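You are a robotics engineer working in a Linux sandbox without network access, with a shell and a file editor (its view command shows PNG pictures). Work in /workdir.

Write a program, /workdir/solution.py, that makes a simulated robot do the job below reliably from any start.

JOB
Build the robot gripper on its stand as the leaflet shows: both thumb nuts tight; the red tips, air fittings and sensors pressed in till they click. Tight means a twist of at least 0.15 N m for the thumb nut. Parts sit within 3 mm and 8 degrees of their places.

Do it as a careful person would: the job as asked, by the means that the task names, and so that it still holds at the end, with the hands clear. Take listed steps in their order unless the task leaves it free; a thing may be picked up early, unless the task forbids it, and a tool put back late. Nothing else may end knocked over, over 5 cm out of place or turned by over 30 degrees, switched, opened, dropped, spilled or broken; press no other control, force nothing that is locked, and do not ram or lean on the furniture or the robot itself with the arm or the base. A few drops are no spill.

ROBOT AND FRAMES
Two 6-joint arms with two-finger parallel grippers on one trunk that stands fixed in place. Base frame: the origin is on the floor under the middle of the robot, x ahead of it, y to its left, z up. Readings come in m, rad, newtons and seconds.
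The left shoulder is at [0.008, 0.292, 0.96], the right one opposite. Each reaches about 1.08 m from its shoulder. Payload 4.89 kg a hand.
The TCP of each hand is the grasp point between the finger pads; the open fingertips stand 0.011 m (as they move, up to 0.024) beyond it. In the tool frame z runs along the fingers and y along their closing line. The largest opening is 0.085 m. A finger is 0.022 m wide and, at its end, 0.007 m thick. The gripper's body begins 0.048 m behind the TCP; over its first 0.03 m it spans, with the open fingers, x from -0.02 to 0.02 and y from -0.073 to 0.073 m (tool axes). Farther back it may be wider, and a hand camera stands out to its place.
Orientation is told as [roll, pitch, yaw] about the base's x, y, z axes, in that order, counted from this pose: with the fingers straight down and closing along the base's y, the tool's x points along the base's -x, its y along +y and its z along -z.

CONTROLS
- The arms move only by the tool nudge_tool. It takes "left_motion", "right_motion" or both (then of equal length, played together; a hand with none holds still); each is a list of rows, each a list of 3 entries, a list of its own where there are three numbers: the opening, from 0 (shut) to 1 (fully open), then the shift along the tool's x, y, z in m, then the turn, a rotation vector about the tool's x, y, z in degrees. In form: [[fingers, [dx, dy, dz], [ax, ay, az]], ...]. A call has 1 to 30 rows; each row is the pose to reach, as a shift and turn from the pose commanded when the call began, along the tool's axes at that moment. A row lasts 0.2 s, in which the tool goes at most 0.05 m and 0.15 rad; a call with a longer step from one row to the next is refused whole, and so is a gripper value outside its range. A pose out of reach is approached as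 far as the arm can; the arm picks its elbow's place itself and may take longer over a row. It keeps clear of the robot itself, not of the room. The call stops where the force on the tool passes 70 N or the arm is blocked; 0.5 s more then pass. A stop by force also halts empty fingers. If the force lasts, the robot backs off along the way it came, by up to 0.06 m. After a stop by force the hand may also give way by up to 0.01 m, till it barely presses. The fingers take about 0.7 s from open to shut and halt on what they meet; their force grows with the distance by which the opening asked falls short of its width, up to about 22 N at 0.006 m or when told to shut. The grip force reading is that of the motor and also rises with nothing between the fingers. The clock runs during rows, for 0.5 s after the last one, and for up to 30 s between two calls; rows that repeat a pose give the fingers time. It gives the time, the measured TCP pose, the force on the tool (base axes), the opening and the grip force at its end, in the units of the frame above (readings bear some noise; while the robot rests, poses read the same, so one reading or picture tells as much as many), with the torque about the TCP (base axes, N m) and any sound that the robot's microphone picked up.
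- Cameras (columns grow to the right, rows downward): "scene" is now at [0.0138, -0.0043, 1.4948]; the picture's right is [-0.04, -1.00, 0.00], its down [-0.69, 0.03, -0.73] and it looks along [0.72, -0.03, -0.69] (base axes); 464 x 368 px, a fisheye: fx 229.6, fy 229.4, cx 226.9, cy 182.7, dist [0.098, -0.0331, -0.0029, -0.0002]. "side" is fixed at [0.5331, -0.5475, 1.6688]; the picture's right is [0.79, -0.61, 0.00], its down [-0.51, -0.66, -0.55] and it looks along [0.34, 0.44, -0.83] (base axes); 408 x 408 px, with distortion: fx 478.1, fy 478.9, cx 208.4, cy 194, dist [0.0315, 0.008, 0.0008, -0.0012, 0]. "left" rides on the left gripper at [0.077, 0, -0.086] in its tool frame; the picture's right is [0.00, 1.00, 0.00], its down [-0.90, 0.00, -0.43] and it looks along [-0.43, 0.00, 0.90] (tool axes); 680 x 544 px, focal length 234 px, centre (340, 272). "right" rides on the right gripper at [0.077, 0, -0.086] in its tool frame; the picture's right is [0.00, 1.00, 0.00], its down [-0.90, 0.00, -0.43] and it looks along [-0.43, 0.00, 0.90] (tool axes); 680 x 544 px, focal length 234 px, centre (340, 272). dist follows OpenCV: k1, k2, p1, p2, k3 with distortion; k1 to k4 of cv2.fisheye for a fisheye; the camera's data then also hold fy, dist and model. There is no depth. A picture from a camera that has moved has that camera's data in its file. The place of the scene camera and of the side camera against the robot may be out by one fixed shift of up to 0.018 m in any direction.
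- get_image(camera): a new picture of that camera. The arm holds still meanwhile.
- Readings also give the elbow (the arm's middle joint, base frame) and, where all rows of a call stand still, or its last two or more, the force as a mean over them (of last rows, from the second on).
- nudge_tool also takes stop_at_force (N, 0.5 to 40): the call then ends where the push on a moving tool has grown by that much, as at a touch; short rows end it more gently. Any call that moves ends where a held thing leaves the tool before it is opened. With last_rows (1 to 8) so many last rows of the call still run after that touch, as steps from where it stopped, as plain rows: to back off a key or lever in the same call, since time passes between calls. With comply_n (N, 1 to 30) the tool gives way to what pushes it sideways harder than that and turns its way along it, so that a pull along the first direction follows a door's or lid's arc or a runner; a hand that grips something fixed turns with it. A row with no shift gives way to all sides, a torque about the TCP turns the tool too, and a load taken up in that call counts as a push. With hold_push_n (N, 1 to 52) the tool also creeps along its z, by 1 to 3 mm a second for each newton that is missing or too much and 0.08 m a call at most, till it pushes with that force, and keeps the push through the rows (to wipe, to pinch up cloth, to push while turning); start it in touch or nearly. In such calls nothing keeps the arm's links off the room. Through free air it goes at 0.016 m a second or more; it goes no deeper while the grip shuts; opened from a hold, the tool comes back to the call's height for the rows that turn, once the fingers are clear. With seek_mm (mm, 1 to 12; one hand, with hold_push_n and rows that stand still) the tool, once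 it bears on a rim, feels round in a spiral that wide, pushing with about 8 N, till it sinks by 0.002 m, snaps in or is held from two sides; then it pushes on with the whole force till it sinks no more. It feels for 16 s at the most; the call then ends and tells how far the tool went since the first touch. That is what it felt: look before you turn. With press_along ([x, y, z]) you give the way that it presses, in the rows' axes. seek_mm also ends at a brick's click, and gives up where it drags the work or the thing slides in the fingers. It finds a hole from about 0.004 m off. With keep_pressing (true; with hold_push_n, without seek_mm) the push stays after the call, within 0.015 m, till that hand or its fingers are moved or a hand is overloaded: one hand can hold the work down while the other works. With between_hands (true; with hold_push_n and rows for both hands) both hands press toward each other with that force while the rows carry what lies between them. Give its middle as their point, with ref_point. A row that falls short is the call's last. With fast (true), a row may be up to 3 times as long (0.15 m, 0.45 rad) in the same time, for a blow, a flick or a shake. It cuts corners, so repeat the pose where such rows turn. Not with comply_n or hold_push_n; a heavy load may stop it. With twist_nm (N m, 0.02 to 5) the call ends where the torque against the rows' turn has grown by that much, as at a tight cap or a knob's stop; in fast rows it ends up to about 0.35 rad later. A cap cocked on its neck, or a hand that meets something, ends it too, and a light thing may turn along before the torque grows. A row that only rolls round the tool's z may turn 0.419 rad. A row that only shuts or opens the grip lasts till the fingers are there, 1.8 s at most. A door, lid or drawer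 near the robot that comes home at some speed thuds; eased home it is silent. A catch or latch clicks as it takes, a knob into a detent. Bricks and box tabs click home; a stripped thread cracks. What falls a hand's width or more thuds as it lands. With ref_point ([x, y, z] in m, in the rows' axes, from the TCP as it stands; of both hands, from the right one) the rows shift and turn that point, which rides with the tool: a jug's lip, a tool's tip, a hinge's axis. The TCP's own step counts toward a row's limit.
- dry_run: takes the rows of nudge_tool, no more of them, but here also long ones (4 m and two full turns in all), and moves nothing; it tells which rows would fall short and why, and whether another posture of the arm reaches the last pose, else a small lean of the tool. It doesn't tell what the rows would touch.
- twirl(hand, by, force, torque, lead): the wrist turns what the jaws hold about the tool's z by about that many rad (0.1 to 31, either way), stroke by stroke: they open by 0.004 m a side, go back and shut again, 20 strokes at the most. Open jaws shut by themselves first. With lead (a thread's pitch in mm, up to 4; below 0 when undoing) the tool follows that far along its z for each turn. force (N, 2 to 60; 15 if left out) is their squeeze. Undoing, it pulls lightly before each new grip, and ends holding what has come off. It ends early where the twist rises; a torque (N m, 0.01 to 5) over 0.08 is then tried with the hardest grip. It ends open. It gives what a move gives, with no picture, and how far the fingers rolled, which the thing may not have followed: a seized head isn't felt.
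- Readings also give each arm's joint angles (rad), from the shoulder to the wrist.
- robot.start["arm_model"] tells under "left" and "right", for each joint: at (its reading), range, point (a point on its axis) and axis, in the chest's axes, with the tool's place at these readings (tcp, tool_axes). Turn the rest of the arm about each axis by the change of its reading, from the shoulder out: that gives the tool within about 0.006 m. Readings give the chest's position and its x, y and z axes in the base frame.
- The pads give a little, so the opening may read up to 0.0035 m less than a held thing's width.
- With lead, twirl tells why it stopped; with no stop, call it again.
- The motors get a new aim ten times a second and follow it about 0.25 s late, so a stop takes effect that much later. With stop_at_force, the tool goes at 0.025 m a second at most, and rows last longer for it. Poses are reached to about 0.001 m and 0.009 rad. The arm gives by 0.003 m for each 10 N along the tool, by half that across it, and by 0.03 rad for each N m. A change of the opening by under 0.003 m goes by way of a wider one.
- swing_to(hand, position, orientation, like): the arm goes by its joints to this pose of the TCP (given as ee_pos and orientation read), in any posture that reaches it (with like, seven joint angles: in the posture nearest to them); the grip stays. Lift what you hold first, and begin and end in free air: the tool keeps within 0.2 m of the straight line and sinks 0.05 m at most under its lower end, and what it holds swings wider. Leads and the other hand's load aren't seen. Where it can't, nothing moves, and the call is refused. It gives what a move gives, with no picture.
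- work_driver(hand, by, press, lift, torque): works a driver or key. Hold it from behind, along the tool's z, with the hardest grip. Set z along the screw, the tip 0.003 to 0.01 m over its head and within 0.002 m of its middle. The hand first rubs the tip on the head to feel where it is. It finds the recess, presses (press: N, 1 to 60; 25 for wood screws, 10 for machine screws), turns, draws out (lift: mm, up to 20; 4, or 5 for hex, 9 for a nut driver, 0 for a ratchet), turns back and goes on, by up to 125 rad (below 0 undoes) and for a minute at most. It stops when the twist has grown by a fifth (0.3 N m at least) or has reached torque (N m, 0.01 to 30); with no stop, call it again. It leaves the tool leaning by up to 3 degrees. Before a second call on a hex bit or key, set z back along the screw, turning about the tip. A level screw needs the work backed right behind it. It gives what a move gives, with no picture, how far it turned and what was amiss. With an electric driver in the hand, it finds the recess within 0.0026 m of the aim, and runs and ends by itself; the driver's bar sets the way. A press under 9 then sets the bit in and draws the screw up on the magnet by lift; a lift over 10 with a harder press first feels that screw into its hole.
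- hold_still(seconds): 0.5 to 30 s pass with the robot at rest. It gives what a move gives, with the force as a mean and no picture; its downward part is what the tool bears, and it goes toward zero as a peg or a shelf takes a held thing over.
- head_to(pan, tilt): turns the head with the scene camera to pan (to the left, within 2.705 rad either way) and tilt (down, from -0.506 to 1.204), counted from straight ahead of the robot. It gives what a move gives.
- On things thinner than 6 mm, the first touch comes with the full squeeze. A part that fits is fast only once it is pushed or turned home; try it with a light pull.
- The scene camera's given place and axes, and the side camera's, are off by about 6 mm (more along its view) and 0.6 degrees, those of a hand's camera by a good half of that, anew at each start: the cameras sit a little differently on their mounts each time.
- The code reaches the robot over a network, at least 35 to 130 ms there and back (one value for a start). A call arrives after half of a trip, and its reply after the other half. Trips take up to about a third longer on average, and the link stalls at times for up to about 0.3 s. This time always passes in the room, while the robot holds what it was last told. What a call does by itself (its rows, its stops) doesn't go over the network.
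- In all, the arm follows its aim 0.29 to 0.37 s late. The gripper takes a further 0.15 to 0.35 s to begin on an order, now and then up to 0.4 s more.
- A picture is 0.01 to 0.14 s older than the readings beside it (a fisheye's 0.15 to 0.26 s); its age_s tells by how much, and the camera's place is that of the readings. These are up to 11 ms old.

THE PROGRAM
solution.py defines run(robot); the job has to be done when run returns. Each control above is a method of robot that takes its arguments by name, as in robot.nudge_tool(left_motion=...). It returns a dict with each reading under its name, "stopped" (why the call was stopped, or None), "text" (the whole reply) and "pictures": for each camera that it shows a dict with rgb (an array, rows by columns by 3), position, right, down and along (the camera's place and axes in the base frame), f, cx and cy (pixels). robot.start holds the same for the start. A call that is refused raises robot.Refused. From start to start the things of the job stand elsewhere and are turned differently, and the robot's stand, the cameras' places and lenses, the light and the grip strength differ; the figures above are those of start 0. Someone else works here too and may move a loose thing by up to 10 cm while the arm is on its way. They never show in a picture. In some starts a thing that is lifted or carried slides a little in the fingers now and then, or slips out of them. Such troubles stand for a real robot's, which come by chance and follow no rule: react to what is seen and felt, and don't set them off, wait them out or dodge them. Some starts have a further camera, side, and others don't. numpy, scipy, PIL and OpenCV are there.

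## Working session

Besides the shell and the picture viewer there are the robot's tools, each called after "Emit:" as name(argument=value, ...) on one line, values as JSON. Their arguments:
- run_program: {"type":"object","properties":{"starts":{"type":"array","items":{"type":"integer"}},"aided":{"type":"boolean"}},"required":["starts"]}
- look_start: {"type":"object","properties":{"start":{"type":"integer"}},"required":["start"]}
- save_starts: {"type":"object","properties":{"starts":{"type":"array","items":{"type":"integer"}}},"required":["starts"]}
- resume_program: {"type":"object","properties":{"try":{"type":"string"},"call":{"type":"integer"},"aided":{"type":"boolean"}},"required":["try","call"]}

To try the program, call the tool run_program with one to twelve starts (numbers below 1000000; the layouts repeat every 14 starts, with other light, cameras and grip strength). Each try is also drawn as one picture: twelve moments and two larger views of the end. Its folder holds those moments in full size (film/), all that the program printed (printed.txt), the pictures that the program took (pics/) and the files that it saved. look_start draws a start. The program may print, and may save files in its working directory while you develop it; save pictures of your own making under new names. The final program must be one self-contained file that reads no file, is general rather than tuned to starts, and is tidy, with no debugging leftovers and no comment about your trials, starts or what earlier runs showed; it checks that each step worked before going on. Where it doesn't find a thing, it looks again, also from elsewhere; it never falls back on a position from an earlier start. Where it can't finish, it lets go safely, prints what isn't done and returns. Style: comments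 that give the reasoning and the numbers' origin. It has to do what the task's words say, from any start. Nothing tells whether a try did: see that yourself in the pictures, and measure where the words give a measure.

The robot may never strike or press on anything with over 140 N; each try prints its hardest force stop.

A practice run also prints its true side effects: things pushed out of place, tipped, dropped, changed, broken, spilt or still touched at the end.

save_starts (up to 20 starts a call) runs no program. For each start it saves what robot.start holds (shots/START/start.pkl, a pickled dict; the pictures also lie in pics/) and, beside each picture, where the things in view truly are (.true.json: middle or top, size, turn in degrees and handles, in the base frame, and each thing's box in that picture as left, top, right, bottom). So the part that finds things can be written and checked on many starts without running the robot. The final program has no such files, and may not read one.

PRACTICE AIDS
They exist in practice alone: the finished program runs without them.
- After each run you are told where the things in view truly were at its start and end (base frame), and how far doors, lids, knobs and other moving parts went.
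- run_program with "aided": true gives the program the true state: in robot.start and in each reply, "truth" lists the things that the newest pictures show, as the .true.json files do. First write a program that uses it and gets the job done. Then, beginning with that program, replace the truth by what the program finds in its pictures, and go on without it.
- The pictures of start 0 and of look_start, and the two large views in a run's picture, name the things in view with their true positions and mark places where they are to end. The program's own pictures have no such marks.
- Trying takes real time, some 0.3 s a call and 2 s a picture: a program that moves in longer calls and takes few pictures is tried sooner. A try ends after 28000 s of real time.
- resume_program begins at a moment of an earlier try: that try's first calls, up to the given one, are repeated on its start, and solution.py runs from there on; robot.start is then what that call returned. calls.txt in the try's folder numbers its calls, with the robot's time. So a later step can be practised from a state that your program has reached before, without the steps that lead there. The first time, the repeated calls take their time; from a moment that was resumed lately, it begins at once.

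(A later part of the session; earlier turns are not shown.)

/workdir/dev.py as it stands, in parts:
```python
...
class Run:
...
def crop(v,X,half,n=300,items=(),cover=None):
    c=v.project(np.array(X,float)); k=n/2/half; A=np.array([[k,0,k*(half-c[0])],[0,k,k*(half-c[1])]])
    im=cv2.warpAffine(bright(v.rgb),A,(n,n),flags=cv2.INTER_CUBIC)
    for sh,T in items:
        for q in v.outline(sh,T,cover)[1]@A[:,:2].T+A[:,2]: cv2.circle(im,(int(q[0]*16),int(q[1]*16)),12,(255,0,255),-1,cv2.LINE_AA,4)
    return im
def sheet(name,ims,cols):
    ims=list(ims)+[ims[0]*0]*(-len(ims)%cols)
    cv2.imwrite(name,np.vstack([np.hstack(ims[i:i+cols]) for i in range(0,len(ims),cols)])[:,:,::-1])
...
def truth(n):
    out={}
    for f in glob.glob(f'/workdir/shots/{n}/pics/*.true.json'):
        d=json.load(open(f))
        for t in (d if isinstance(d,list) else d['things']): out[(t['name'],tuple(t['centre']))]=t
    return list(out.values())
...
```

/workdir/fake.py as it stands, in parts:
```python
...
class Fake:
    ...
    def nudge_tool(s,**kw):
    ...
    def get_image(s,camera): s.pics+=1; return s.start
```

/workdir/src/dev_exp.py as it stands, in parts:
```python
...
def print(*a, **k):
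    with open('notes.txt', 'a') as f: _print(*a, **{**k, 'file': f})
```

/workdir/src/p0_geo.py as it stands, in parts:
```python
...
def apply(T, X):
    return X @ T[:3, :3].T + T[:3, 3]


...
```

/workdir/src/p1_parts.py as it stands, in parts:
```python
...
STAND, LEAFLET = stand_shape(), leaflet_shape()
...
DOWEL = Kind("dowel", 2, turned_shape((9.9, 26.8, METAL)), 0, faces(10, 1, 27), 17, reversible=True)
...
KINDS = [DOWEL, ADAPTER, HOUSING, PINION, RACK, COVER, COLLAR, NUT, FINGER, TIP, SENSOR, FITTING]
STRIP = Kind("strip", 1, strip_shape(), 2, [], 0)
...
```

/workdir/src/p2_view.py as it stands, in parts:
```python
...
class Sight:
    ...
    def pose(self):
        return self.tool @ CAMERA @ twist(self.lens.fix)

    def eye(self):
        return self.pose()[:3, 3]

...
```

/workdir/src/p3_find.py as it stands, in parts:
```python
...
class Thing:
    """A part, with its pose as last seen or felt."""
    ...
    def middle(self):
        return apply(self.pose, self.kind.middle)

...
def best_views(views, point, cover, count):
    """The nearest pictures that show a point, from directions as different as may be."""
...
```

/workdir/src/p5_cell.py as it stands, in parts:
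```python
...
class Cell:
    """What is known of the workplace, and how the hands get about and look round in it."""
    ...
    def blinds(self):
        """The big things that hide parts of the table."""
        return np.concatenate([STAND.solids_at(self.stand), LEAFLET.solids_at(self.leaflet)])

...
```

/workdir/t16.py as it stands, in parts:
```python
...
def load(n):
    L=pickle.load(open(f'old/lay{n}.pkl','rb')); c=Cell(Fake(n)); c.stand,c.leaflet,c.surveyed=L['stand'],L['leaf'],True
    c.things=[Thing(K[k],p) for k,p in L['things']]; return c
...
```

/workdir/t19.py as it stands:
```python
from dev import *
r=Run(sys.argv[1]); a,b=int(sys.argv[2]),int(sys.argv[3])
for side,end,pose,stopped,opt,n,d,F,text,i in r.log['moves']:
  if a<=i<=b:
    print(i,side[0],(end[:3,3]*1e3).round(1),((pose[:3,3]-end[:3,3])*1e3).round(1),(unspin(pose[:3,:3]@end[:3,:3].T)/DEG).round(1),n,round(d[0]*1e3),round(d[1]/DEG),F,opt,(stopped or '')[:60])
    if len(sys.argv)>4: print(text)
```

```bash
cd /workdir && cat runs/014_start10/notes.txt | tail -20; ls runs/014_start10; cat runs/014_start7/notes.txt | cut -c1-230 | head -150
```

```text
[53] missing [] cpu 56.2
[53] #### step 0 t 63.4 cpu 56.2
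Traceback (most recent call last):
  File "solution.py", line 1508, in run
    worker.mount(steps[i])
    ~~~~~~~~~~~~^^^^^^^^^^
  File "solution.py", line 1428, in mount
    carry = Planner(cell, thing).next_carry(goal, step.rise + 12 * MM, step.steepest)
  File "solution.py", line 1278, in next_carry
    raise Trouble(f"no hand can take the {self.kind.name}")
<run_path>.Trouble: no hand can take the dowel

calls.txt
film
film.png
log.pkl
notes.txt
pics
printed.txt
solution.py
[54] missing [] cpu 53.46
[54] #### step 0 t 67.8 cpu 53.46
[54] == dowel right True 0.5 (0.0, 0.0, 0.0) 17.4
[57] hover 24 0.64 [-1.28 -0.41  0.  ] 0.0
[58] down None [ 0.   0.8 -0.3 -0.1  0.1 -0.2]
[59] shut 9.8 [ 0.   0.7 -0.3 -0.1  0.1 -0.2] [-0.7  0.6  0.9] 28.2
[62] above [ 1.9 -0.5 28.6 -0.2 -0.2 -0.2] [-0.1  0.3 -0.4] 9.8
[63] near [ 1.  -0.8 18.7 -0.2 -0.2 -0.2]
[64] enter None [-0.5  0.2 12.6 -0.2 -0.2 -0.1] [ 0.1 -0.2 -0.6]
[65] push None [-0.2  0.2  2.7 -0.2 -0.2 -0.2] [ 0.1  0.3 -0.6] 
[66] push None [ 0.4  0.5 -0.1 -0.1 -0.4 -0.2] [-0.4 -0.7  7.3] 
[67] push None [ 0.2  0.7 -0.1 -0.  -0.4 -0.2] [ 0.4 -0.4  6.7] 
[71] #### step 1 t 179.5 cpu 57.33
[71] == dowel right True 0.5 (0.0, 0.0, 0.0) 17.4
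[73] hover 27 0.78 [0.38 0.26 0.  ] 0.0
[74] down None [-0.1 -1.5  0.3  0.1  0.2  0.2]
[75] shut 10.2 [ 0.1 -1.6 -0.9  0.1  0.2  0.2] [ 0.3 -0.4 -0.1] 27.7
[78] above [-2.   0.5 27.9  0.2  0.2  0.4] [-0.2  0.6 -0.3] 9.5
[79] near [-1.8  0.5 19.8  0.2  0.2  0.4]
[80] enter None [-0.4 -0.4 11.9  0.1  0.   0.3] [ 2.7  0.1 -1.2]
[81] push None [-0.4  0.1  3.   0.1  0.   0.4] [ 2.9 -1.3  0.1] 
[82] push None [-0.3  0.3 -0.   0.2 -0.   0.4] [ 1.9 -1.1  8. ] 
[83] push None [-0.3  0.3 -0.   0.2 -0.   0.4] [ 1.7 -0.7  7.7] 
[87] #### step 2 t 210.8 cpu 60.91
[87] == adapter plate left True 0.06 (0.0, 0.0, 0.0) 2.0
[90] hover 30 0.81 [-0.19 -0.46  0.  ] 0.13
[91] down None [ 1.   0.4 -0.9  0.   0.  -0.1]
[92] shut 56.2 [ 0.9  0.4 -1.   0.1  0.1 -0.1] [-0.3  1.  -0.2] 25.7
[96] above [-0.3 -0.3 86.6 -0.1 -0.1 -0.3] [-0.2  1.1 -2.6] 56.2
[97] near [-0.5 -0.7 76.4 -0.1 -0.1 -0.3]
[98] enter None [-0.1 -0.7 69.4 -0.2 -0.   0.2] [-0.1 -0.1 -3. ]
[99] push None [ 0.2 -0.5 59.9 -0.1  0.1  0.2] [ 0.   0.2 -1.7] 
[100] push None [ 0.6 -0.5 33.  -0.2 -0.   0.2] [-0.4 -0.2 -1.9] 
[101] push None [ 0.4 -0.2  6.5 -0.1 -0.1  0.2] [ 0.7  0.  -3.2] 
[102] push None [ 0.5 -0.4  5.3  0.1 -0.1  0.1] [-4.6  1.4  6.6] 
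[106] #### step 3 t 215.6 cpu 62.12
[106] == housing left True 0.01 (0.0, 0.0, 0.0) 6.2
[108] hover 33 0.67 [0.37 0.22 0.  ] 0.1
[109] down None [-0.6  0.4 -1.7  0.   0.2 -0.2]
[110] shut 55.7 [-0.5  0.3 -0.6  0.1  0.1 -0.3] [-2.2 -0.2  1.4] 26.5
[113] above [ 0.3  1.6 71.9  0.1 -0.1 -0.1] [ 0.8  0.1 -5.8] 55.7
[114] near [ 0.6  1.6 63.9  0.1 -0.1 -0.1]
[115] enter None [ 0.   0.1 55.8  0.1 -0.1 -0.1] [-0.6  0.  -5.8]
[116] push None [-0.6 -0.  45.   0.1 -0.1 -0.1] [ 0.8  0.  -6.2] 
[117] push None [ 0.   0.2 18.7  0.1 -0.1 -0.1] [-0.4 -0.2 -6.1] 
[118] push None [ 0.3  0.2  0.3  0.2 -0.2 -0.1] [ 2.5 -0.5  1.5] 
[119] push None [ 0.2  0.3  0.3  0.2 -0.2 -0.1] [ 0.8 -0.8  1.3] 
[123] #### step 4 t 215.6 cpu 63.27
[123] == pinion left True 0.42 (0.0, 0.0, 0.0) 13.3
[125] hover 36 0.74 [ 0.19 -0.47  0.  ] 0.0
[126] down None [ 0.1  0.7 -1.  -0.4  0.3  0. ]
[127] shut 11.2 [ 0.2  0.8 -0.9 -0.4  0.2  0. ] [-0.3 -0.6  0.4] 22.1
[130] above [ 1.   0.4 30.6  0.1  0.3  0.2] [0.1 0.2 0.5] 11.2
[131] near [ 1.   0.3 21.4  0.1  0.3  0.2]
[132] enter None [ 0.2  0.6 13.9  0.1  0.4  0.2] [ 0.1 -0.2 -0.3]
[133] push None [-0.   0.5  3.8  0.1  0.4  0.2] [-0.4  0.  -0.4] 
[134] push None [ 0.3  0.5 -0.   0.1  0.3  0.2] [-3.6  0.5  8.6] 
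[135] push None [ 0.3  0.5 -0.   0.1  0.2  0.2] [-3.2  0.2  8.8] 
[139] #### step 5 t 215.6 cpu 65.13
[139] == rack left True 0.2 (0.0, 0.0, -4.0) 16.8
[141] hover 39 0.77 [ 0.32 -0.16  0.  ] 0.39
[142] down None [-0.4 -0.2  0.9 -0.1  0.1 -0.1]
[143] shut 12.2 [-0.3 -0.   1.   0.   0.2 -0.1] [ 0.5  1.1 -0.1] 26.5
[147] above [-0.4  1.  25.2 -0.2  0.1  0.1] [ 1.3  0.7 -1.6] 12.2
[148] near [-0.1 -0.1 14.8 -0.2  0.1  0.1]
[149] enter None [-0.4 -0.4  8.6 -0.2  0.1  0.1] [ 0.3 -0.3 -0.1]
[150] push None [ 0.  -0.2  0.2 -0.2 -0.   0.1] [0.6 0.9 2. ] 
[151] push None [-0.  -0.2  0.2 -0.2 -0.   0.1] [-0.8  0.4  6.7] 
[155] #### step 6 t 215.6 cpu 70.62
[155] == rack left False 0.87 (1.0, 0.52, 0.0, 1.0) 12.06
[157] hover 42 0.8 [-0.4  -0.23  0.  ] 0.2
[158] down None [ 1.1 -0.9  1.7  0.1  0.  -0.3]
[159] shut 16.1 [ 1.1 -0.8  1.8  0.   0.  -0.3] [ 0.3 -0.2  0.8] 25.0
[162] above [ 1.3 -0.7 14.5 -0.1 -0.1 -0.2] [ 0.  -0.1 -1. ] 16.1
[163] near [ 1.3 -0.9  3.5 -0.1 -0.1 -0.2]
[164] enter stopped in row 6: FORCE [ 0.5  0.3  0.2 -0.  -0.1 -0.3] [ 0.1 -0.3  0.5]
[168] == rack left True 0.2 (0.0, 0.0, -4.0) 16.8
[170] hover 45 0.67 [-0.14  0.29  0.  ] 0.37
[171] down None [ 0.9 -1.2 -0.4  0.1  0.   0.1]
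[172] shut 12.0 [ 0.9 -1.2 -0.4  0.1  0.   0.1] [ 0.1 -0.2  0.2] 25.8
[176] above [ 0.5 -1.  25.7  0.2  0.1  0.1] [-0.5  0.4 -0.5] 12.0
[177] near [ 0.4 -0.  15.6  0.2  0.1  0.1]
[178] enter None [0.  0.8 7.3 0.2 0.1 0.1] [ 0.1 -0.6 -1.5]
[179] push None [ 0.3  0.8 -0.1  0.2  0.1  0.1] [-1.9  0.7  4.4] 
[180] push None [ 0.4  0.6 -0.1  0.1 -0.1  0.1] [ 0.5 -0.2  4.7] 
[184] #### step 7 t 215.6 cpu 82.84
[184] == cover plate left True 0.04 (0.0, 0.0, 0.0) 1.8
[186] hover 48 0.67 [ 0.38 -0.12  0.  ] 0.05
[187] down None [ 0.1  0.2 -2.2 -0.1 -0.1 -0.3]
[188] shut 56.1 [ 0.   0.3 -2.1 -0.2  0.  -0.3] [0.  0.1 1.2] 26.7
[191] above [-0.3 -0.9 42.7  0.   0.1 -0. ] [ 0.   0.2 -1.8] 56.1
[192] near [-1.3 -0.8 32.5 -0.   0.2  0.1]
[193] enter None [-0.3  0.4 24.4 -0.   0.2  0.1] [ 1.2 -0.5 -1.6]
[194] push None [-0.5  0.3 14.8 -0.   0.2  0.1] [-0.3 -0.4 -1.8] 
[195] push None [ 0.7  0.1  0.1 -0.2 -0.2  0.1] [-2.7  1.   5.6] 
[196] push None [ 0.7  0.2  0.1 -0.1 -0.1  0.1] [ 0.4 -0.5  6. ] 
[200] #### step 8 t 215.6 cpu 83.7
[200] == collar left True 0.39 (0.0, 0.0, 0.0) 1.6
[202] hover 51 0.85 [-0.19  0.22  0.  ] 0.0
[203] down None [ 1.   0.9 -0.2 -0.1  0.1 -0.2]
[204] shut 16.0 [ 1.1  1.  -0.1 -0.1  0.1 -0.2] [ 0.1  0.7 -0.2] 22.7
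[208] above [ 1.2 -0.3 34.5 -0.1  0.1  0.1] [-0.2 -1.2 -0.8] 16.0
[209] near [ 0.9 -0.3 25.9 -0.1  0.1  0.1]
[210] enter None [-0.6 -0.8 18.  -0.1  0.1  0.1] [ 0.4  0.  -1. ]
[211] push None [-0.5 -0.7  7.7 -0.1  0.1  0.1] [ 0.2  0.6 -0.1] 
[212] push None [-0.4 -0.6  5.4  0.   0.   0.2] [-1.2  0.2  8.2] 
[213] push None [-0.3 -0.7 -0.4 -0.1  0.   0.1] [-2.2  1.1  8.3] 
[214] push None [-0.2 -0.7 -0.4 -0.1  0.   0.1] [-2.3  1.3  9. ] 
[218] #### step 9 t 215.6 cpu 86.61
[218] == collar left True 0.24 (0.0, 0.0, 0.0) 1.6
[220] hover 54 0.92 [0.53 0.08 0.  ] 0.0
[221] down None [-0.1  2.1  0.5  0.2  0.  -0.4]
[222] shut 15.3 [-0.1  1.7  1.7  0.2  0.  -0.4] [ 0.9 -0.4  0.1] 24.2
[225] above [ 1.1 -2.5 34.2  0.1 -0.2 -0.1] [ 0.2 -1.1  0. ] 15.3
[226] near [-0.3 -1.  24.3  0.1 -0.2 -0.1]
[227] enter None [-0.1  0.4 17.   0.1 -0.2 -0.1] [ 0.1 -0.1  0.7]
[228] push None [ 0.   0.1  7.1  0.1 -0.2 -0.1] [-0.5 -0.7 -0.8] 
[229] push None [ 0.1  0.2 -0.1  0.1 -0.3 -0.2] [-2.5  0.3  7.7] 
[230] push None [ 0.1  0.2 -0.1  0.1 -0.3 -0.2] [-2.9  1.3  8.3] 
[234] #### step 10 t 215.6 cpu 87.93
[234] == thumb nut right True 0.04 (0.0, 0.0, 0.0) 6.5
[237] hover 57 0.77 [-0.61  0.32  0.  ] 0.0
[238] down None [ 1.2  0.   1.3 -0.2  0.4 -0.2]
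[239] shut 21.3 [ 1.2 -0.1  1.4 -0.2  0.4 -0.2] [-0.3 -0.1  0. ] 25.0
[242] above [-0.3  0.8 24.6 -0.3  0.3 -0. ] [0.7 0.2 0.1] 21.3
[243] near [-0.1 -0.1 16.4 -0.3  0.3 -0. ]
[244] enter None [ 0.8  0.1  8.5 -0.3  0.3 -0. ] [-0.3  0.6 -0.4]
[245] push None [ 0.3  0.1  6.1 -0.3  0.4  0. ] [-5.3 -2.   9.2] 
[246] push None [ 0.5  0.1  6.1 -0.4  0.4  0. ] [-4.9 -2.5  8.2] 
[247] twirl None [  -0.4   -0.6    3.3   -0.6    0.6 -149.9] 31.9 [0.02, 0.0, 0.01] fingers rolled: 18.326 | strokes: 7
[248] twirl None [  -0.3   -0.7    1.6    0.3    0.5 -149.3] 31.9 [-0.01, 0.03, 0.02] fingers rolled: 15.708 | strokes: 6
[249] twirl the twist at the wrist rose to the torque asked for [  0.5  -0.2   0.8   0.1   0.3 -45.1] 31.9 [0.0, 0.01, -0.01] fingers rolled: 4.433 | strokes: 4
[253] #### step 11 t 681.3 cpu 89.36
[253] == thumb nut left True 0.01 (0.0, 0.0, 0.0) 6.5
[256] hover 60 0.87 [0.56 0.2  0.  ] 0.0
[257] down None [-1.5  0.5 -0.  -0.   0.3  0.1]
[258] shut 20.9 [-1.5  0.6 -0.  -0.   0.3  0.1] [ 0.2  0.5 -0.8] 24.3
[261] above [-0.6  0.1 24.3 -0.1  0.3  0.1] [ 0.   0.2 -0.3] 20.9
[262] near [-1.   0.1 15.7 -0.1  0.3  0.1]
[263] enter None [-0.4  0.4  9.2 -0.1  0.2  0.1] [ 1.6 -2.6 -0.2]
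[264] push None [ 0.1 -0.1  6.1 -0.3 -0.1  0.1] [ 1.  -2.1  9.4] 
[265] push None [ 0.1 -0.1  6.1 -0.1 -0.1  0.1] [ 1.9 -3.4  7. ] 
[266] twirl None [  -0.3   -0.2    2.9    0.1    0.2 -140.2] 32.0 [0.03, 0.02, -0.01] fingers rolled: 18.151 | strokes: 7
[267] twirl None [  -1.1   -0.8    2.2   -0.2   -0.7 -140.2] 32.0 [0.04, 0.04, 0.06] fingers rolled: 15.708 | strokes: 6
[268] twirl the twist at the wrist rose to the torque asked for [ 1.9 -0.7  0.6 -0.4 -0.9 -1.7] 32.6 [0.01, -0.02, -0.01] fingers rolled: 9.704 | strokes: 8
[272] #### step 12 t 685.5 cpu 90.22
[272] == finger left True 0.03 (0.0, 0.0, 0.0) 24.6
[274] hover 63 0.79 [0.13 0.14 0.  ] 0.71
[275] down None [-0.8 -0.1 -1.1  0.1 -0.2  0. ]
[276] shut 16.2 [-0.7 -0.2 -0.9  0.1 -0.2  0. ] [ 0.  -0.8 -0.8] 23.9
```

View /workdir/start0/pics/000_side.png

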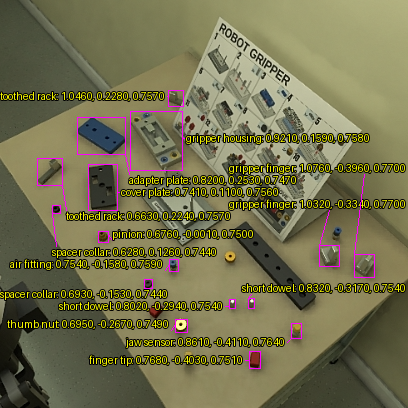

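```bash
cd /workdir && sed -n 151,300p runs/014_start7/notes.txt | cut -c1-260; cat runs/014_start7/printed.txt | tail -30
```

```text
[280] above [ 0.6  1.  25.6 -0.2  0.2  0.1] [ 0.  -0.7 -1. ] 16.2
[281] near [-0.1 -0.3 16.  -0.2  0.2  0.1]
[282] enter None [-0.   0.4  9.6 -0.2  0.2  0.1] [-0.9 -0.2 -0.6]
[283] push None [-0.2  0.3  0.4 -0.2  0.2  0.1] [-0.5  0.3  0.1] 
[284] push None [ 0.3  0.3  0.2 -0.1 -0.2  0. ] [-1.7 -2.   6.3] 
[288] #### step 13 t 685.5 cpu 96.47
[288] == finger left True -0.0 (0.0, 0.0, 0.0) 24.6
[290] hover 66 0.77 [ 0.39 -0.57  0.  ] 1.07
[291] down None [ 0.5 -0.1 -1.1 -0.1  0.4 -0. ]
[292] shut 16.2 [ 0.4 -0.1 -1.   0.   0.  -0. ] [ 0.4 -0.1  0.3] 26.1
[296] above [-0.5  0.7 25.2  0.3  0.1 -0.2] [1. 1. 0.] 16.2
[297] near [-0.5  0.2 17.   0.3  0.1 -0.2]
[298] enter None [-0.1  0.1  9.2  0.3  0.1 -0.2] [-0.3 -0.2  0. ]
[299] push None [-0.1  0.   0.3  0.3  0.1 -0.2] [-0.1 -0.1  2.4] 
[300] push None [-0.1 -0.   0.3  0.4  0.  -0.2] [1.1 1.  6.9] 
[304] #### step 14 t 685.5 cpu 100.45
[304] == red tip left True 0.01 (0.0, 0.0, 0.0) 3.0
[306] hover 69 0.91 [-0.04 -0.06  0.  ] 2.92
[307] down None [-1.1 -1.5 -1.3 -0.3  0.   0.3]
[308] shut 22.8 [-1.1 -1.5 -1.4 -0.3  0.   0.3] [ 0.3 -0.9 -0.2] 25.1
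[311] above [ 1.9 -0.2 26.2 -0.2  0.1  0.1] [-0.2 -0.2  0.1] 22.8
[312] near [ 0.8  0.6 17.3 -0.2  0.1  0.1]
[313] enter stopped in row 7: FORCE [-0.5  0.7 15.2 -0.2  0.1  0.1] [0.  1.2 1. ]
[314] seek None [-0.1  1.8 14.7 -0.1  0.  -1.1] [-1.6 -1.2  9.1] the left tool went since the first touch: [0.0, 0.0013, 0.0]
[315] push None [ 0.4  1.6 14.3 -0.3  0.1  0.1] [-3.  -0.6 21.9] 
[319] #### step 15 t 685.5 cpu 104.11
[319] == red tip left True 0.01 (0.0, 0.0, 0.0) 3.0
[321] hover 72 0.91 [-0.08 -0.25  0.  ] 1.18
[322] down None [-0.7  0.  -0.1  0.1  0.3  0.2]
[323] shut 23.3 [-0.8  0.  -0.2  0.2 -0.2  0.2] [-2.1 -0.1  0. ] 27.4
[327] above [-1.3  0.5 28.  -0.  -0.1 -0.2] [-0.1  0.4  1.3] 23.3
[328] near [ 0.   0.7 19.1 -0.  -0.1 -0.2]
[329] enter stopped in row 7: FORCE [ 0.8  0.3 15.2 -0.1 -0.1 -0.2] [ 0.1 -0.6  0.4]
[330] seek None [-0.5  0.6 15.  -0.  -0.4 -0.6] [1.2 0.2 7.4] the left tool went since the first touch: [-0.0014, 0.0004, 0.0]
[331] push None [ 0.5  0.  14.1 -0.2 -0.8  0.3] [ 0.4 -0.3 20.8] 
[335] #### step 16 t 685.5 cpu 107.13
[335] == air fitting right True 0.05 (0.0, 0.0, 0.0) 25.2
[338] hover 75 0.8 [-0.22  0.21  0.  ] 0.0
[339] down None [-3.4  0.8 -0.5  0.2 -0.1  0.3]
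[340] shut 13.4 [-3.4  0.8 -0.6  0.2 -0.1  0.3] [-0.4  0.4  0.8] 23.8
[343] above [-1.6 -0.5 24.4  0.  -0.   0.2] [ 0.2  0.1 -0.8] 13.4
[344] near [-1.4 -0.8 15.2 -0.   0.   0.2]
[345] enter None [-0.4  0.2  7.8 -0.   0.   0.2] [ 0.  -0.4 -0.4]
[346] push None [-0.5 -0.  -1.7  0.   0.1  0.2] [ 0.9 -1.3  0.8] heard: snap
[347] push None [-0.3 -0.1 -2.6  0.  -0.4  0.2] [-1.6 -5.7 18.1] 
[351] #### step 17 t 1091.1 cpu 108.38
[351] == air fitting left True 0.06 (0.0, 0.0, 0.0) 25.2
[354] hover 78 0.79 [ 0.89 -0.26  0.  ] 0.0
[355] down None [ 0.9  0.1 -0.4  0.3  0.9 -0.1]
[356] shut 13.5 [ 0.8  0.1 -0.4  0.3  0.9 -0.1] [ 0.5 -0.5 -0.2] 22.8
[359] above [ 1.2 -1.4 20.3  0.1  0.5 -0.1] [ 0.5 -0.4  0.6] 13.5
[360] near [ 1.  -0.6 13.3  0.1  0.5 -0.1]
[361] enter stopped in row 7: FORCE [-0.1 -0.2 11.3  0.2  0.6 -0.1] [-0.1  0.1 -1. ]
[362] seek stopped in row 3: it sank and bears again, or is held from two sides; the commanded pose is now the measured one [-0.3  0.1 -1.   0.1  0.3 -0.1] [0.1 0.  0.1] the left tool went since the first touch: [-0.0004, 0.0003, -0.0007] | heard: snap
[363] push None [-0.2  0.3 -1.9  0.2  0.2 -0.1] [-5.6  2.4 18.4] 
[367] #### step 18 t 1095.3 cpu 110.63
[367] == sensor right True 0.31 (0.0, 0.0, 7.5) 27.1
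[370] hover 81 0.71 [-0.51  0.51  0.  ] 0.0
[371] down None [ 0.4 -1.5 -2.9  0.2  0.5 -0.1]
[372] shut 13.6 [ 1.3 -1.3 -3.1  0.2  0.5 -0.1] [ 0.1 -0.3 -0.7] 25.1
[375] above [ 1.6 -0.6 25.3  0.   0.4  0. ] [ 0.2 -0.5 -1.4] 13.6
[376] near [-1.3  0.1 21.7  0.   0.4  0. ]
[377] enter None [-0.3  0.4 16.6  0.   0.4  0. ] [1.1 0.3 0.4]
[378] push None [-0.  -0.1  7.7  0.1  0.1  0. ] [3.3 0.8 1.2] 
[379] push None [ 0.3  0.4 -0.6  0.4  0.   0. ] [-1.4 -4.1 18.8] heard: snap
[380] push None [ 0.5  0.5 -1.   0.3 -0.1  0. ] [-1.6 -2.7 19.8] 
[384] #### step 19 t 1164.3 cpu 123.09
[384] == sensor left True 0.32 (0.0, 0.0, -7.5) 27.1
[387] hover 84 0.69 [ 0.58 -0.04  0.  ] 0.0
[388] down None [ 0.3  0.8  0.8 -0.   0.2  0.1]
[389] shut 13.4 [ 0.3  0.8  0.8 -0.   0.2  0.1] [0.3 0.5 0.2] 25.3
[393] above [ 1.7 -1.2 29.1 -0.2 -0.1  0.1] [ 0.7 -0.3 -0.5] 13.4
[394] near [ 0.6 -0.6 21.7 -0.1  0.   0.2]
[395] enter None [ 0.5  0.6 15.2 -0.4 -0.   0.2] [-0.1 -0.9 -0.3]
[396] push None [ 0.6  0.5  5.7 -0.3 -0.   0.2] [ 0.4 -0.4  2.2] 
[397] push None [ 0.3  0.3  1.6 -0.4 -0.1  0.1] [-4.2  0.9 17.1] heard: snap
[398] push None [ 0.1  0.4 -1.8 -0.4 -0.   0.1] [-3.5  0.4 17.4] 
[399] push None [ 0.2  0.3 -2.9 -0.4 -0.1  0.1] [-4.1  1.  18.7] 
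```

```bash
cd /workdir && cat > t21.py <<'E'
from dev import *
from fake import Fake
K={k.name:k for k in KINDS+[STRIP]}
def cell_of(run,i,n):
    r=Run(run); S=r.log['states'][i]; c=Cell(Fake(n)); c.stand,c.leaflet,c.surveyed=np.array(S['stand']),np.array(S['leaflet']),True
    for k,p,m in S['things']:
        c.things.append(Thing(K[k],np.array(p))); c.things[-1].mounted=m
    return c
if __name__=='__main__':
    c=cell_of('014_start10',0,10)
    for t in c.things: print(t.kind.name,(t.middle()*1e3).round(),(apply(inv(c.stand),t.middle())*1e3).round(),t.pose[2,:3].round(2))
    print(c.stand,apply(inv(c.stand),c.leaflet[:3,3]))
    L=pickle.load(open('old/lay10.pkl','rb')); print(apply(inv(L['stand']),L['leaf'][:3,3]))
    for k,p in L['things']:
        if k=='dowel': print(p[:3,3])
E
python3 t21.py
```

```text
adapter plate [920. 399. 747.] [-323. -136.    7.] [0. 0. 1.]
cover plate [854. 234. 756.] [-159.  -66.   16.] [0. 0. 1.]
housing [988. 193. 753.] [-225.   58.   13.] [0. 0. 1.]
strip [ 672. -141.  748.] [235.  70.   8.] [0. 0. 1.]
sensor [ 496. -168.  762.] [378. -35.  22.] [0. 0. 1.]
sensor [471. -78. 762.] [ 332. -117.   22.] [0. 0. 1.]
air fitting [663. -67. 759.] [188.  11.  19.] [0. 0. 1.]
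air fitting [595. -36. 759.] [215. -58.  19.] [0. 0. 1.]
red tip [ 567. -261.  750.] [394.  81.  10.] [0. 0. 1.]
red tip [604. 183. 750.] [  54. -207.   10.] [0. 0. 1.]
thumb nut [ 597. -130.  749.] [279.   9.   9.] [0. 0. 1.]
finger [728. 149. 760.] [-10. -95.  20.] [0. 0. 1.]
thumb nut [645. 124. 749.] [  66. -136.    9.] [0. 0. 1.]
pinion [1052.   96.  748.] [-202.  171.    8.] [0. 0. 1.]
collar [644.  16. 744.] [143. -61.   4.] [0. 0. 1.]
collar [904. 105. 744.] [-103.   61.    4.] [0. 0. 1.]
rack [1070.  326.  751.] [-377.   22.   11.] [0. 0. 1.]
rack [954. 280. 751.] [-262.  -28.   11.] [0. 0. 1.]
finger [668. 259. 760.] [ -46. -215.   20.] [0. 0. 1.]
dowel [965.  93. 745.] [-138.  112.    5.] [0.97 0.26 0.  ]
dowel [ 647. -308.  753.] [371. 171.  13.] [0. 0. 1.]
[[-0.706  0.708  0.     0.788]
 [-0.708 -0.706 -0.     0.075]
 [-0.     0.     1.     0.74 ]
 [ 0.     0.     0.     1.   ]] [0.045 0.121 0.   ]
[0.047 0.115 0.   ]
[ 0.647 -0.308  0.74 ]
[ 0.674 -0.272  0.74 ]
```

```bash
cd /workdir && cat > t22.py <<'E'
from t21 import *
r=Run('014_start10'); c=cell_of('014_start10',0,10); V=list(r)
ims=[]
for X in ([.965,.093,.745],[.674,-.272,.753]):
    for v in best_views(V,np.array(X),c.blinds(),4):
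        ims.append(crop(v,X,45,300,[(t.kind.shape,t.pose) for t in c.things if t.kind is DOWEL]+[(LEAFLET,c.leaflet)]))
sheet('v/a.png',ims,4)
print([(t['name'],t['centre']) for t in truth(10) if 'dowel' in t['name']])
E
python3 t22.py
```

```text
[('short dowel', [0.647, -0.308, 0.754]), ('short dowel', [0.674, -0.272, 0.754])]
```

View /workdir/v/a.png

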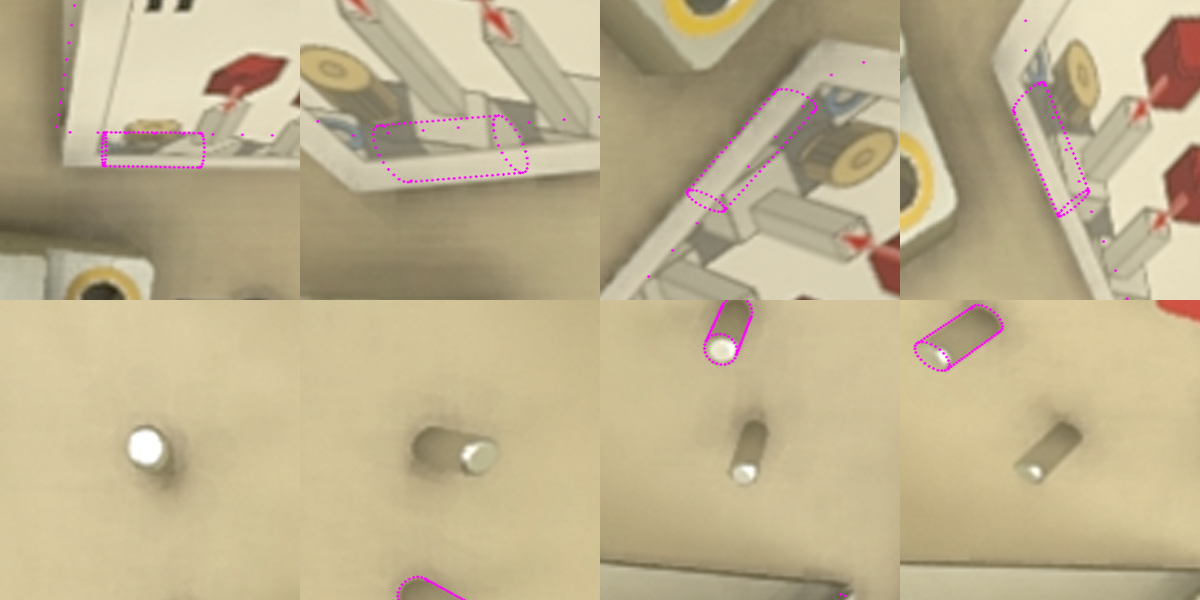

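```bash
cd /workdir && grep -n -B3 -A4 TROUBLE runs/014_start1/notes.txt runs/014_start3/notes.txt runs/01[123]_start7/notes.txt | cut -c1-260 | sed 's/runs.//; s/notes.txt//' | head -90
```

```text
014_start1/-38-[104] hover 33 0.72 [-0.09 -0.1   0.  ] 0.04
014_start1/-39-[105] down None [ 0.3 -0.6 -0.7 -0.1  0.1  0.2]
014_start1/-40-[106] shut 56.0 [ 0.2 -0.6 -1.4 -0.1  0.1  0.2] [-2.2  0.4  3.1] 31.8
014_start1/:41:[108] TROUBLE left arm stopped in row 8 (left hand): the held thing left the tool; the commanded pose is now the measured one
014_start1/-42-[117] found [('housing', array([869.47, 323.74, 753.12]), array([0., 0., 1.]))]
014_start1/-43-[117] == housing left True 0.04 (0.0, 0.0, 0.0) 6.2
014_start1/-44-[119] hover 38 0.72 [-0.02  0.3   0.  ] 0.05
014_start1/-45-[120] down None [-0.4 -0.  -0.2 -0.2 -0.1  0.2]
--
014_start1/-92-[195] hover 53 0.75 [ 0.35 -0.21  0.  ] 0.23
014_start1/-93-[196] down None [-0.2  0.6  0.2 -0.  -0.1  0.2]
014_start1/-94-[197] shut 56.0 [-0.2  0.6  0.3 -0.  -0.1  0.2] [-0.1 -0.1  0.7] 31.9
014_start1/:95:[200] TROUBLE left arm stopped in row 6 (left hand): the held thing left the tool; the commanded pose is now the measured one
014_start1/-96-Traceback (most recent call last):
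014_start1/-97-  File "solution.py", line 1431, in mount
014_start1/-98-    self.deliver(thing, carry, self.pick(thing, carry), step)
014_start1/-99-    ~~~~~~~~~~~~^^^^^^^^^^^^^^^^^^^^^^^^^^^^^^^^^^^^^^^^^^^^^
--
014_start3/-174-[319] enter stopped in row 7: FORCE [-0.7 -0.8 14.9 -0.2 -0.1  0.3] [ 0.  -0.4  0.1]
014_start3/-175-[320] seek None [ 0.7 -0.7 14.6 -0.1 -0.2 -0.6] [-0.9 -0.3  7.4] the left tool went since the first touch: [0.0011, 0.0002, 0.0]
014_start3/-176-[321] push None [ 1.  -1.  14.4 -0.2 -0.5 -0.1] [ 0.6  0.  21.7] 
014_start3/:177:[323] TROUBLE left arm fell short of its aim
014_start3/-178-Traceback (most recent call last):
014_start3/-179-  File "solution.py", line 1431, in mount
014_start3/-180-    self.deliver(thing, carry, self.pick(thing, carry), step)
014_start3/-181-    ~~~~~~~~~~~~^^^^^^^^^^^^^^^^^^^^^^^^^^^^^^^^^^^^^^^^^^^^^grep: runs/01[123]_start7/notes.txt: No such file or directory
```

```bash
cd /workdir && python3 t19.py 014_start7 335 345 | cut -c1-150; python3 t19.py 014_start7 367 376 | cut -c1-150; python3 t19.py 014_start7 337 337 1
```

```text
336 l [ 460.1  450.  1100. ] [2.9 2.  5.6] [0.1 0.9 0.1] 11 426 45 [ 0.2  0.  -0.3] [] 
337 r [622.9  46.8 844.5] [-2.5  1.1 -1.2] [ 0.1 -0.1  0.3] 14 582 30 [ 0.8 -0.3  0. ] [] 
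339 r [622.9  46.8 789.5] [-3.4  0.8 -0.5] [ 0.2 -0.1  0.3] 13 55 0 [-0.1  0.2 -0.7] ['stop_at_force'] 
340 r [621.9  47.  789.4] [-2.4  0.6 -0.5] [ 0.2 -0.1  0.3] 1 0 0 [-0.4  0.4  0.8] [] 
341 r [621.2  47.2 844.2] [-1.3  0.3  0.4] [ 0.2 -0.1  0.3] 2 55 0 [-0.3  0.1  0.7] [] 
342 r [653.2 100.2 862.9] [-1.7 -0.6 -0.1] [ 0.  -0.   0.2] 9 65 15 [ 0.2  0.1 -0.8] [] 
344 r [653.2 100.2 853.9] [-1.4 -0.8 -0.3] [-0.   0.   0.2] 2 9 0 [-0.7  0.2 -0.4] [] 
345 r [653.2 100.2 846.9] [-0.4  0.2 -0.7] [-0.   0.   0.2] 7 7 0 [ 0.  -0.4 -0.4] ['stop_at_force'] 
368 l [ 460.1  450.  1100. ] [-0.7  0.7  3.2] [-0.2  0.1  0.1] 12 462 45 [ 0.1 -0.1 -0.1] [] 
369 r [528.3 178.  846.4] [-4.   2.5  3.8] [ 0.2  0.6 -0.1] 17 681 45 [0.5 0.2 0.8] [] 
371 r [528.3 178.  791.4] [ 0.4 -1.5 -2.9] [ 0.2  0.5 -0.1] 14 59 0 [0.2 0.2 0.8] ['stop_at_force'] 
372 r [528.5 177.6 790.6] [ 1.1 -0.9 -2.3] [ 0.2  0.5 -0.1] 1 0 0 [ 0.1 -0.3 -0.7] [] 
373 r [528.8 177.3 844.9] [ 1.  -1.8 -0.8] [ 0.1  0.5 -0.1] 2 55 0 [-0.8  0.4 -0.3] [] 
374 r [672.6  75.  862.3] [ 2.  -0.6 -4.7] [0.  0.4 0. ] 11 177 30 [ 0.2 -0.5 -1.4] [] 
376 r [672.6  75.  853.3] [-0.9  0.1  0.7] [0.  0.4 0. ] 2 5 0 [ 0.3 -0.8  0. ] [] 
337 r [622.9  46.8 844.5] [-2.5  1.1 -1.2] [ 0.1 -0.1  0.3] 14 582 30 [ 0.8 -0.3  0. ] [] 
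t: 1070.8
left_ee_pos: [0.4631, 0.4523, 1.1057]
left_orientation: [0.002, 0.016, 0.002]
left_wrist_force: [-0.1, 0.3, -0.4]
left_wrist_torque: [0.01, 0.0, -0.01]
left_width: 0.085
left_grip_force: 0.2
left_joint angles: [-0.412, -0.251, 0.0, 1.88, 1.614, 1.58, -0.41]
left_elbow: [-0.0343, 0.3712, 1.375]
right_ee_pos: [0.6204, 0.0479, 0.8433]
right_orientation: [0.0, -0.002, 0.529]
right_wrist_force: [0.8, -0.3, 0.0]
right_wrist_torque: [0.01, -0.01, 0.02]
right_width: 0.0851
right_grip_force: 0.1
right_joint angles: [0.511, 0.714, 0.0, 1.382, 2.098, 1.571, -0.017]
right_elbow: [0.3002, -0.2785, 1.2827]
right joints allow a turn about the tool's z of: [2.967, -2.967]
chest position: [0.0001, -0.0, 0.96]
chest axes: [[1.0, 0.0001, 0.0], [-0.0001, 1.0, 0.0001], [0.0, -0.0001, 1.0]]
head pan, tilt: [0.058, 0.859]
```

```bash
cd /workdir && cat > solution.py <<'E'
import numpy as np
from scipy.spatial.transform import Rotation as Rot
np.set_printoptions(suppress=True,precision=1,linewidth=170)
D=np.diag([-1.,1,-1])
def run(robot):
    out=open('notes.txt','w')
    def pose(r):
        T=np.eye(4); T[:3,:3]=Rot.from_euler('xyz',r['right_orientation']).as_matrix()@D; T[:3,3]=r['right_ee_pos']; return T
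    aim=pose(robot.start)
    def show(n,r):
        T=pose(r); print(n,round(r['t'],1),(T[:3,3]-aim[:3,3])*1e3,np.degrees(Rot.from_matrix(T[:3,:3]@aim[:3,:3].T).as_rotvec()),r.get('stopped'),file=out,flush=True)
    def go(n,d,rows,rep,w=(0,0,0),**k):
        nonlocal aim
        d=np.array(d)*1e-3; w=np.array(w,float)
        R=[[1,(d*i/rows).tolist(),(w*i/rows).tolist()] for i in range(1,rows+1)]; R+=R[-1:]*rep
        r=robot.nudge_tool(right_motion=R,**k); S=np.eye(4); S[:3,3]=d; S[:3,:3]=Rot.from_rotvec(np.radians(w)).as_matrix(); aim=aim@S; show(n,r); return r
    go('down',[0,0,80],3,3)
    for rep in (0,1,2):
        go(f'40 rep{rep}',[0,0,-40],1,rep); r=robot.get_image(camera='right')
        if 'right_ee_pos' in r: show('  img',r)
        else: print(list(r),file=out)
        show('  hold',robot.hold_still(seconds=1)); go('  zero',[0,0,0],1,0)
        go(f'40 back rep{rep}',[0,0,40],1,rep); show('  hold',robot.hold_still(seconds=1)); go('  zero',[0,0,0],1,0)
    for rep in (0,1,2,1,2):
        go(f'long rep{rep}',[-280,-60,20],7,rep,(0,0,50)); show('  hold',robot.hold_still(seconds=1))
        S=np.eye(4); S[:3,3]=[-280,-60,20]; S[:3,:3]=Rot.from_rotvec(np.radians([0,0,50])).as_matrix()
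        go(f'back rep{rep}',np.linalg.inv(S)[:3,3],7,rep,(0,0,-50)); show('  hold',robot.hold_still(seconds=1))
    go('out',[-280,0,20],7,2)
    for i in range(8): go('step .4',[.4,0,0],1,0)
    for i in range(4): go('slow',[0,0,10*(-1)**i],2,0,stop_at_force=6)
    for i in range(4): go('slow rep',[0,0,10*(-1)**i],2,1,stop_at_force=6)
    print(robot.nudge_tool.__doc__, robot.nudge_tool(right_motion=[[1,[0,0,0],[0,0,0]]])['pictures'].keys(),file=out)
E
```

```text
(no output)
```

Emit:
run_program(starts=[0])

```text
start 0: the program ran to its end; ended at 88 s after 60 calls; force stops 0; side effects: none; picture: runs/015_start0/film.png
truly, at the start (base frame, m): adapter plate middle [0.82, 0.253, 0.747], turned -74.0 degrees; gripper housing middle [0.921, 0.159, 0.758], turned -96.0 degrees; pinion middle [0.676, -0.001, 0.75], turned -23.0 degrees; cover plate middle [0.741, 0.11, 0.756], turned -117.0 degrees; short dowel middle [0.832, -0.317, 0.754], turned -128.0 degrees; toothed rack middle [0.663, 0.224, 0.757], turned 18.0 degrees; spacer collar middle [0.628, 0.126, 0.744], turned -130.0 degrees; gripper finger middle [1.032, -0.334, 0.77], turned -23.0 degrees; short dowel middle [0.802, -0.294, 0.754], turned -35.0 degrees; toothed rack middle [1.046, 0.228, 0.757], turned 116.0 degrees; spacer collar middle [0.693, -0.153, 0.744], turned -48.0 degrees; gripper finger middle [1.076, -0.396, 0.77], turned -78.0 degrees; thumb nut middle [0.695, -0.267, 0.749], turned 68.0 degrees; finger tip middle [0.768, -0.403, 0.751], turned 134.0 degrees; air fitting middle [0.754, -0.158, 0.759], turned 172.0 degrees; jaw sensor middle [0.861, -0.411, 0.764], turned -87.0 degrees
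truly, at the end (base frame, m): adapter plate middle [0.82, 0.253, 0.747], turned -74.0 degrees; gripper housing middle [0.921, 0.159, 0.758], turned -96.0 degrees; pinion middle [0.676, -0.001, 0.75], turned -23.0 degrees; cover plate middle [0.741, 0.11, 0.756], turned -117.0 degrees; short dowel middle [0.832, -0.317, 0.754], turned -128.0 degrees; toothed rack middle [0.663, 0.224, 0.757], turned 18.0 degrees; spacer collar middle [0.628, 0.126, 0.744], turned -130.0 degrees; gripper finger middle [1.032, -0.334, 0.77], turned -23.0 degrees; short dowel middle [0.802, -0.294, 0.754], turned -35.0 degrees; toothed rack middle [1.046, 0.228, 0.757], turned 116.0 degrees; spacer collar middle [0.693, -0.153, 0.744], turned -48.0 degrees; gripper finger middle [1.076, -0.396, 0.77], turned -78.0 degrees; thumb nut middle [0.695, -0.267, 0.749], turned 68.0 degrees; finger tip middle [0.768, -0.403, 0.751], turned 134.0 degrees; air fitting middle [0.754, -0.158, 0.759], turned 172.0 degrees; jaw sensor middle [0.861, -0.411, 0.764], turned -87.0 degrees
```

```bash
cd /workdir && cat runs/015_start0/notes.txt | cut -c1-200
```

```text
down 1.9 [-1.2 -0.1  0.2] [0. 0. 0.] None
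40 rep0 2.8 [-2.5  0.7  0.2] [ 0.  -0.1  0. ] None
['stopped', 'text', 'taken', 'pictures']
  hold 4.5 [-2.4  0.4  0.3] [0. 0. 0.] None
  zero 5.5 [-2.4  0.4  0.3] [0. 0. 0.] None
40 back rep0 6.4 [-2.   0.8 -0.1] [0. 0. 0.] None
  hold 8.0 [-2.4  1.1 -0.5] [0. 0. 0.] None
  zero 8.9 [-2.4  1.1 -0.5] [0. 0. 0.] None
40 rep1 10.0 [-1.   0.9 -1.9] [ 0.  -0.1  0. ] None
['stopped', 'text', 'taken', 'pictures']
  hold 11.7 [-1.   0.9 -2. ] [0. 0. 0.] None
  zero 12.6 [-1.   0.9 -2. ] [0. 0. 0.] None
40 back rep1 13.7 [-0.3 -0.3 -2.2] [0.1 0.  0. ] None
  hold 15.3 [-0.2 -0.2 -2.1] [0. 0. 0.] None
  zero 16.2 [-0.2 -0.2 -2.1] [0. 0. 0.] None
40 rep2 17.6 [ 1.2  0.5 -1.6] [0. 0. 0.] None
['stopped', 'text', 'taken', 'pictures']
  hold 19.3 [ 1.3  0.4 -1.7] [0. 0. 0.] None
  zero 20.2 [ 1.3  0.4 -1.7] [0. 0. 0.] None
40 back rep2 21.5 [ 0.9  0.4 -1.5] [0.1 0.  0. ] None
  hold 23.1 [ 0.9  0.5 -1.3] [0. 0. 0.] None
  zero 24.0 [ 0.9  0.5 -1.3] [0. 0. 0.] None
long rep0 26.1 [0.1 0.5 0.8] [-0.1  0.1  0.1] None
  hold 27.7 [-0.3  0.4  1. ] [-0.1 -0.2  0.2] None
back rep0 30.7 [ 0.9  1.4 -2.6] [0.3 0.2 0.1] None
  hold 32.3 [ 1.   1.4 -2.7] [0.3 0.2 0.1] None
long rep1 35.5 [ 1.3 -0.5 -0.2] [ 0.1 -0.1 -0.1] None
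  hold 37.1 [ 1.2 -0.5 -0.3] [ 0.1 -0.1 -0.1] None
back rep1 40.2 [ 1.2 -2.8 -0.6] [ 0.1 -0.  -0.2] None
  hold 41.8 [ 1.2 -2.8 -0.6] [ 0.1 -0.  -0.2] None
long rep2 44.4 [-1.2  1.6 -2.3] [-0.1 -0.1  0.2] None
  hold 46.0 [-1.2  1.5 -2.1] [-0.  -0.2  0.2] None
back rep2 48.5 [0.2 3.5 0.5] [-0.2 -0.  -0. ] None
  hold 50.1 [0.3 3.5 0.4] [-0.2  0.1  0. ] None
long rep1 52.4 [-0.6  2.3  0.8] [ 0.1 -0.1 -0.1] None
  hold 54.0 [-0.6  2.4  1.1] [ 0.1 -0.1 -0.1] None
back rep1 56.4 [ 1.2 -2.4 -0.8] [ 0.1 -0.1 -0.2] None
  hold 58.0 [ 1.1 -2.2 -0.8] [ 0.1 -0.  -0.2] None
long rep2 60.5 [ 1.6 -0.2 -0.4] [-0.1 -0.1  0.2] None
  hold 62.1 [ 1.5 -0.1 -0.2] [-0.1 -0.1  0.2] None
back rep2 64.7 [ 1.8  0.  -2. ] [ 0.3  0.  -0. ] None
  hold 66.3 [ 1.9  0.  -2.1] [ 0.3  0.1 -0. ] None
out 69.6 [ 1.2  1.8 -0.4] [ 0.3  0.1 -0. ] None
step .4 70.5 [ 0.3  1.  -0.3] [ 0.3  0.  -0. ] None
step .4 71.5 [-0.1  0.7 -0.5] [ 0.3  0.1 -0. ] None
step .4 72.4 [ 0.3  0.7 -0.5] [ 0.3  0.1 -0. ] None
step .4 73.3 [ 0.8  0.7 -0.4] [ 0.3  0.1 -0. ] None
step .4 74.2 [-0.1 -0.1 -0.3] [ 0.3  0.1 -0. ] None
step .4 75.1 [ 0.4  0.  -0.3] [ 0.3  0.1 -0. ] None
step .4 76.0 [-0.2 -0.1 -0.8] [ 0.3  0.1 -0. ] None
step .4 76.9 [ 0.3 -0.1 -0.7] [ 0.3  0.1 -0. ] None
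slow 78.0 [-0.4  0.   1.3] [ 0.3  0.  -0. ] None
slow 79.1 [0.1 0.1 0.7] [ 0.3  0.1 -0. ] None
slow 80.2 [ 0.2 -1.   0.2] [ 0.3  0.  -0. ] None
slow 81.4 [ 0.1 -0.7 -0.1] [ 0.3  0.1 -0. ] None
slow rep 82.7 [1.  0.5 0.8] [ 0.3  0.  -0. ] None
slow rep 84.0 [ 0.5  0.4 -0.5] [ 0.3  0.1 -0. ] None
slow rep 85.3 [ 0.7  0.6 -0.2] [ 0.3  0.  -0. ] None
slow rep 86.6 [0.1 0.6 0.3] [ 0.3  0.1 -0. ] None
None dict_keys([])
```

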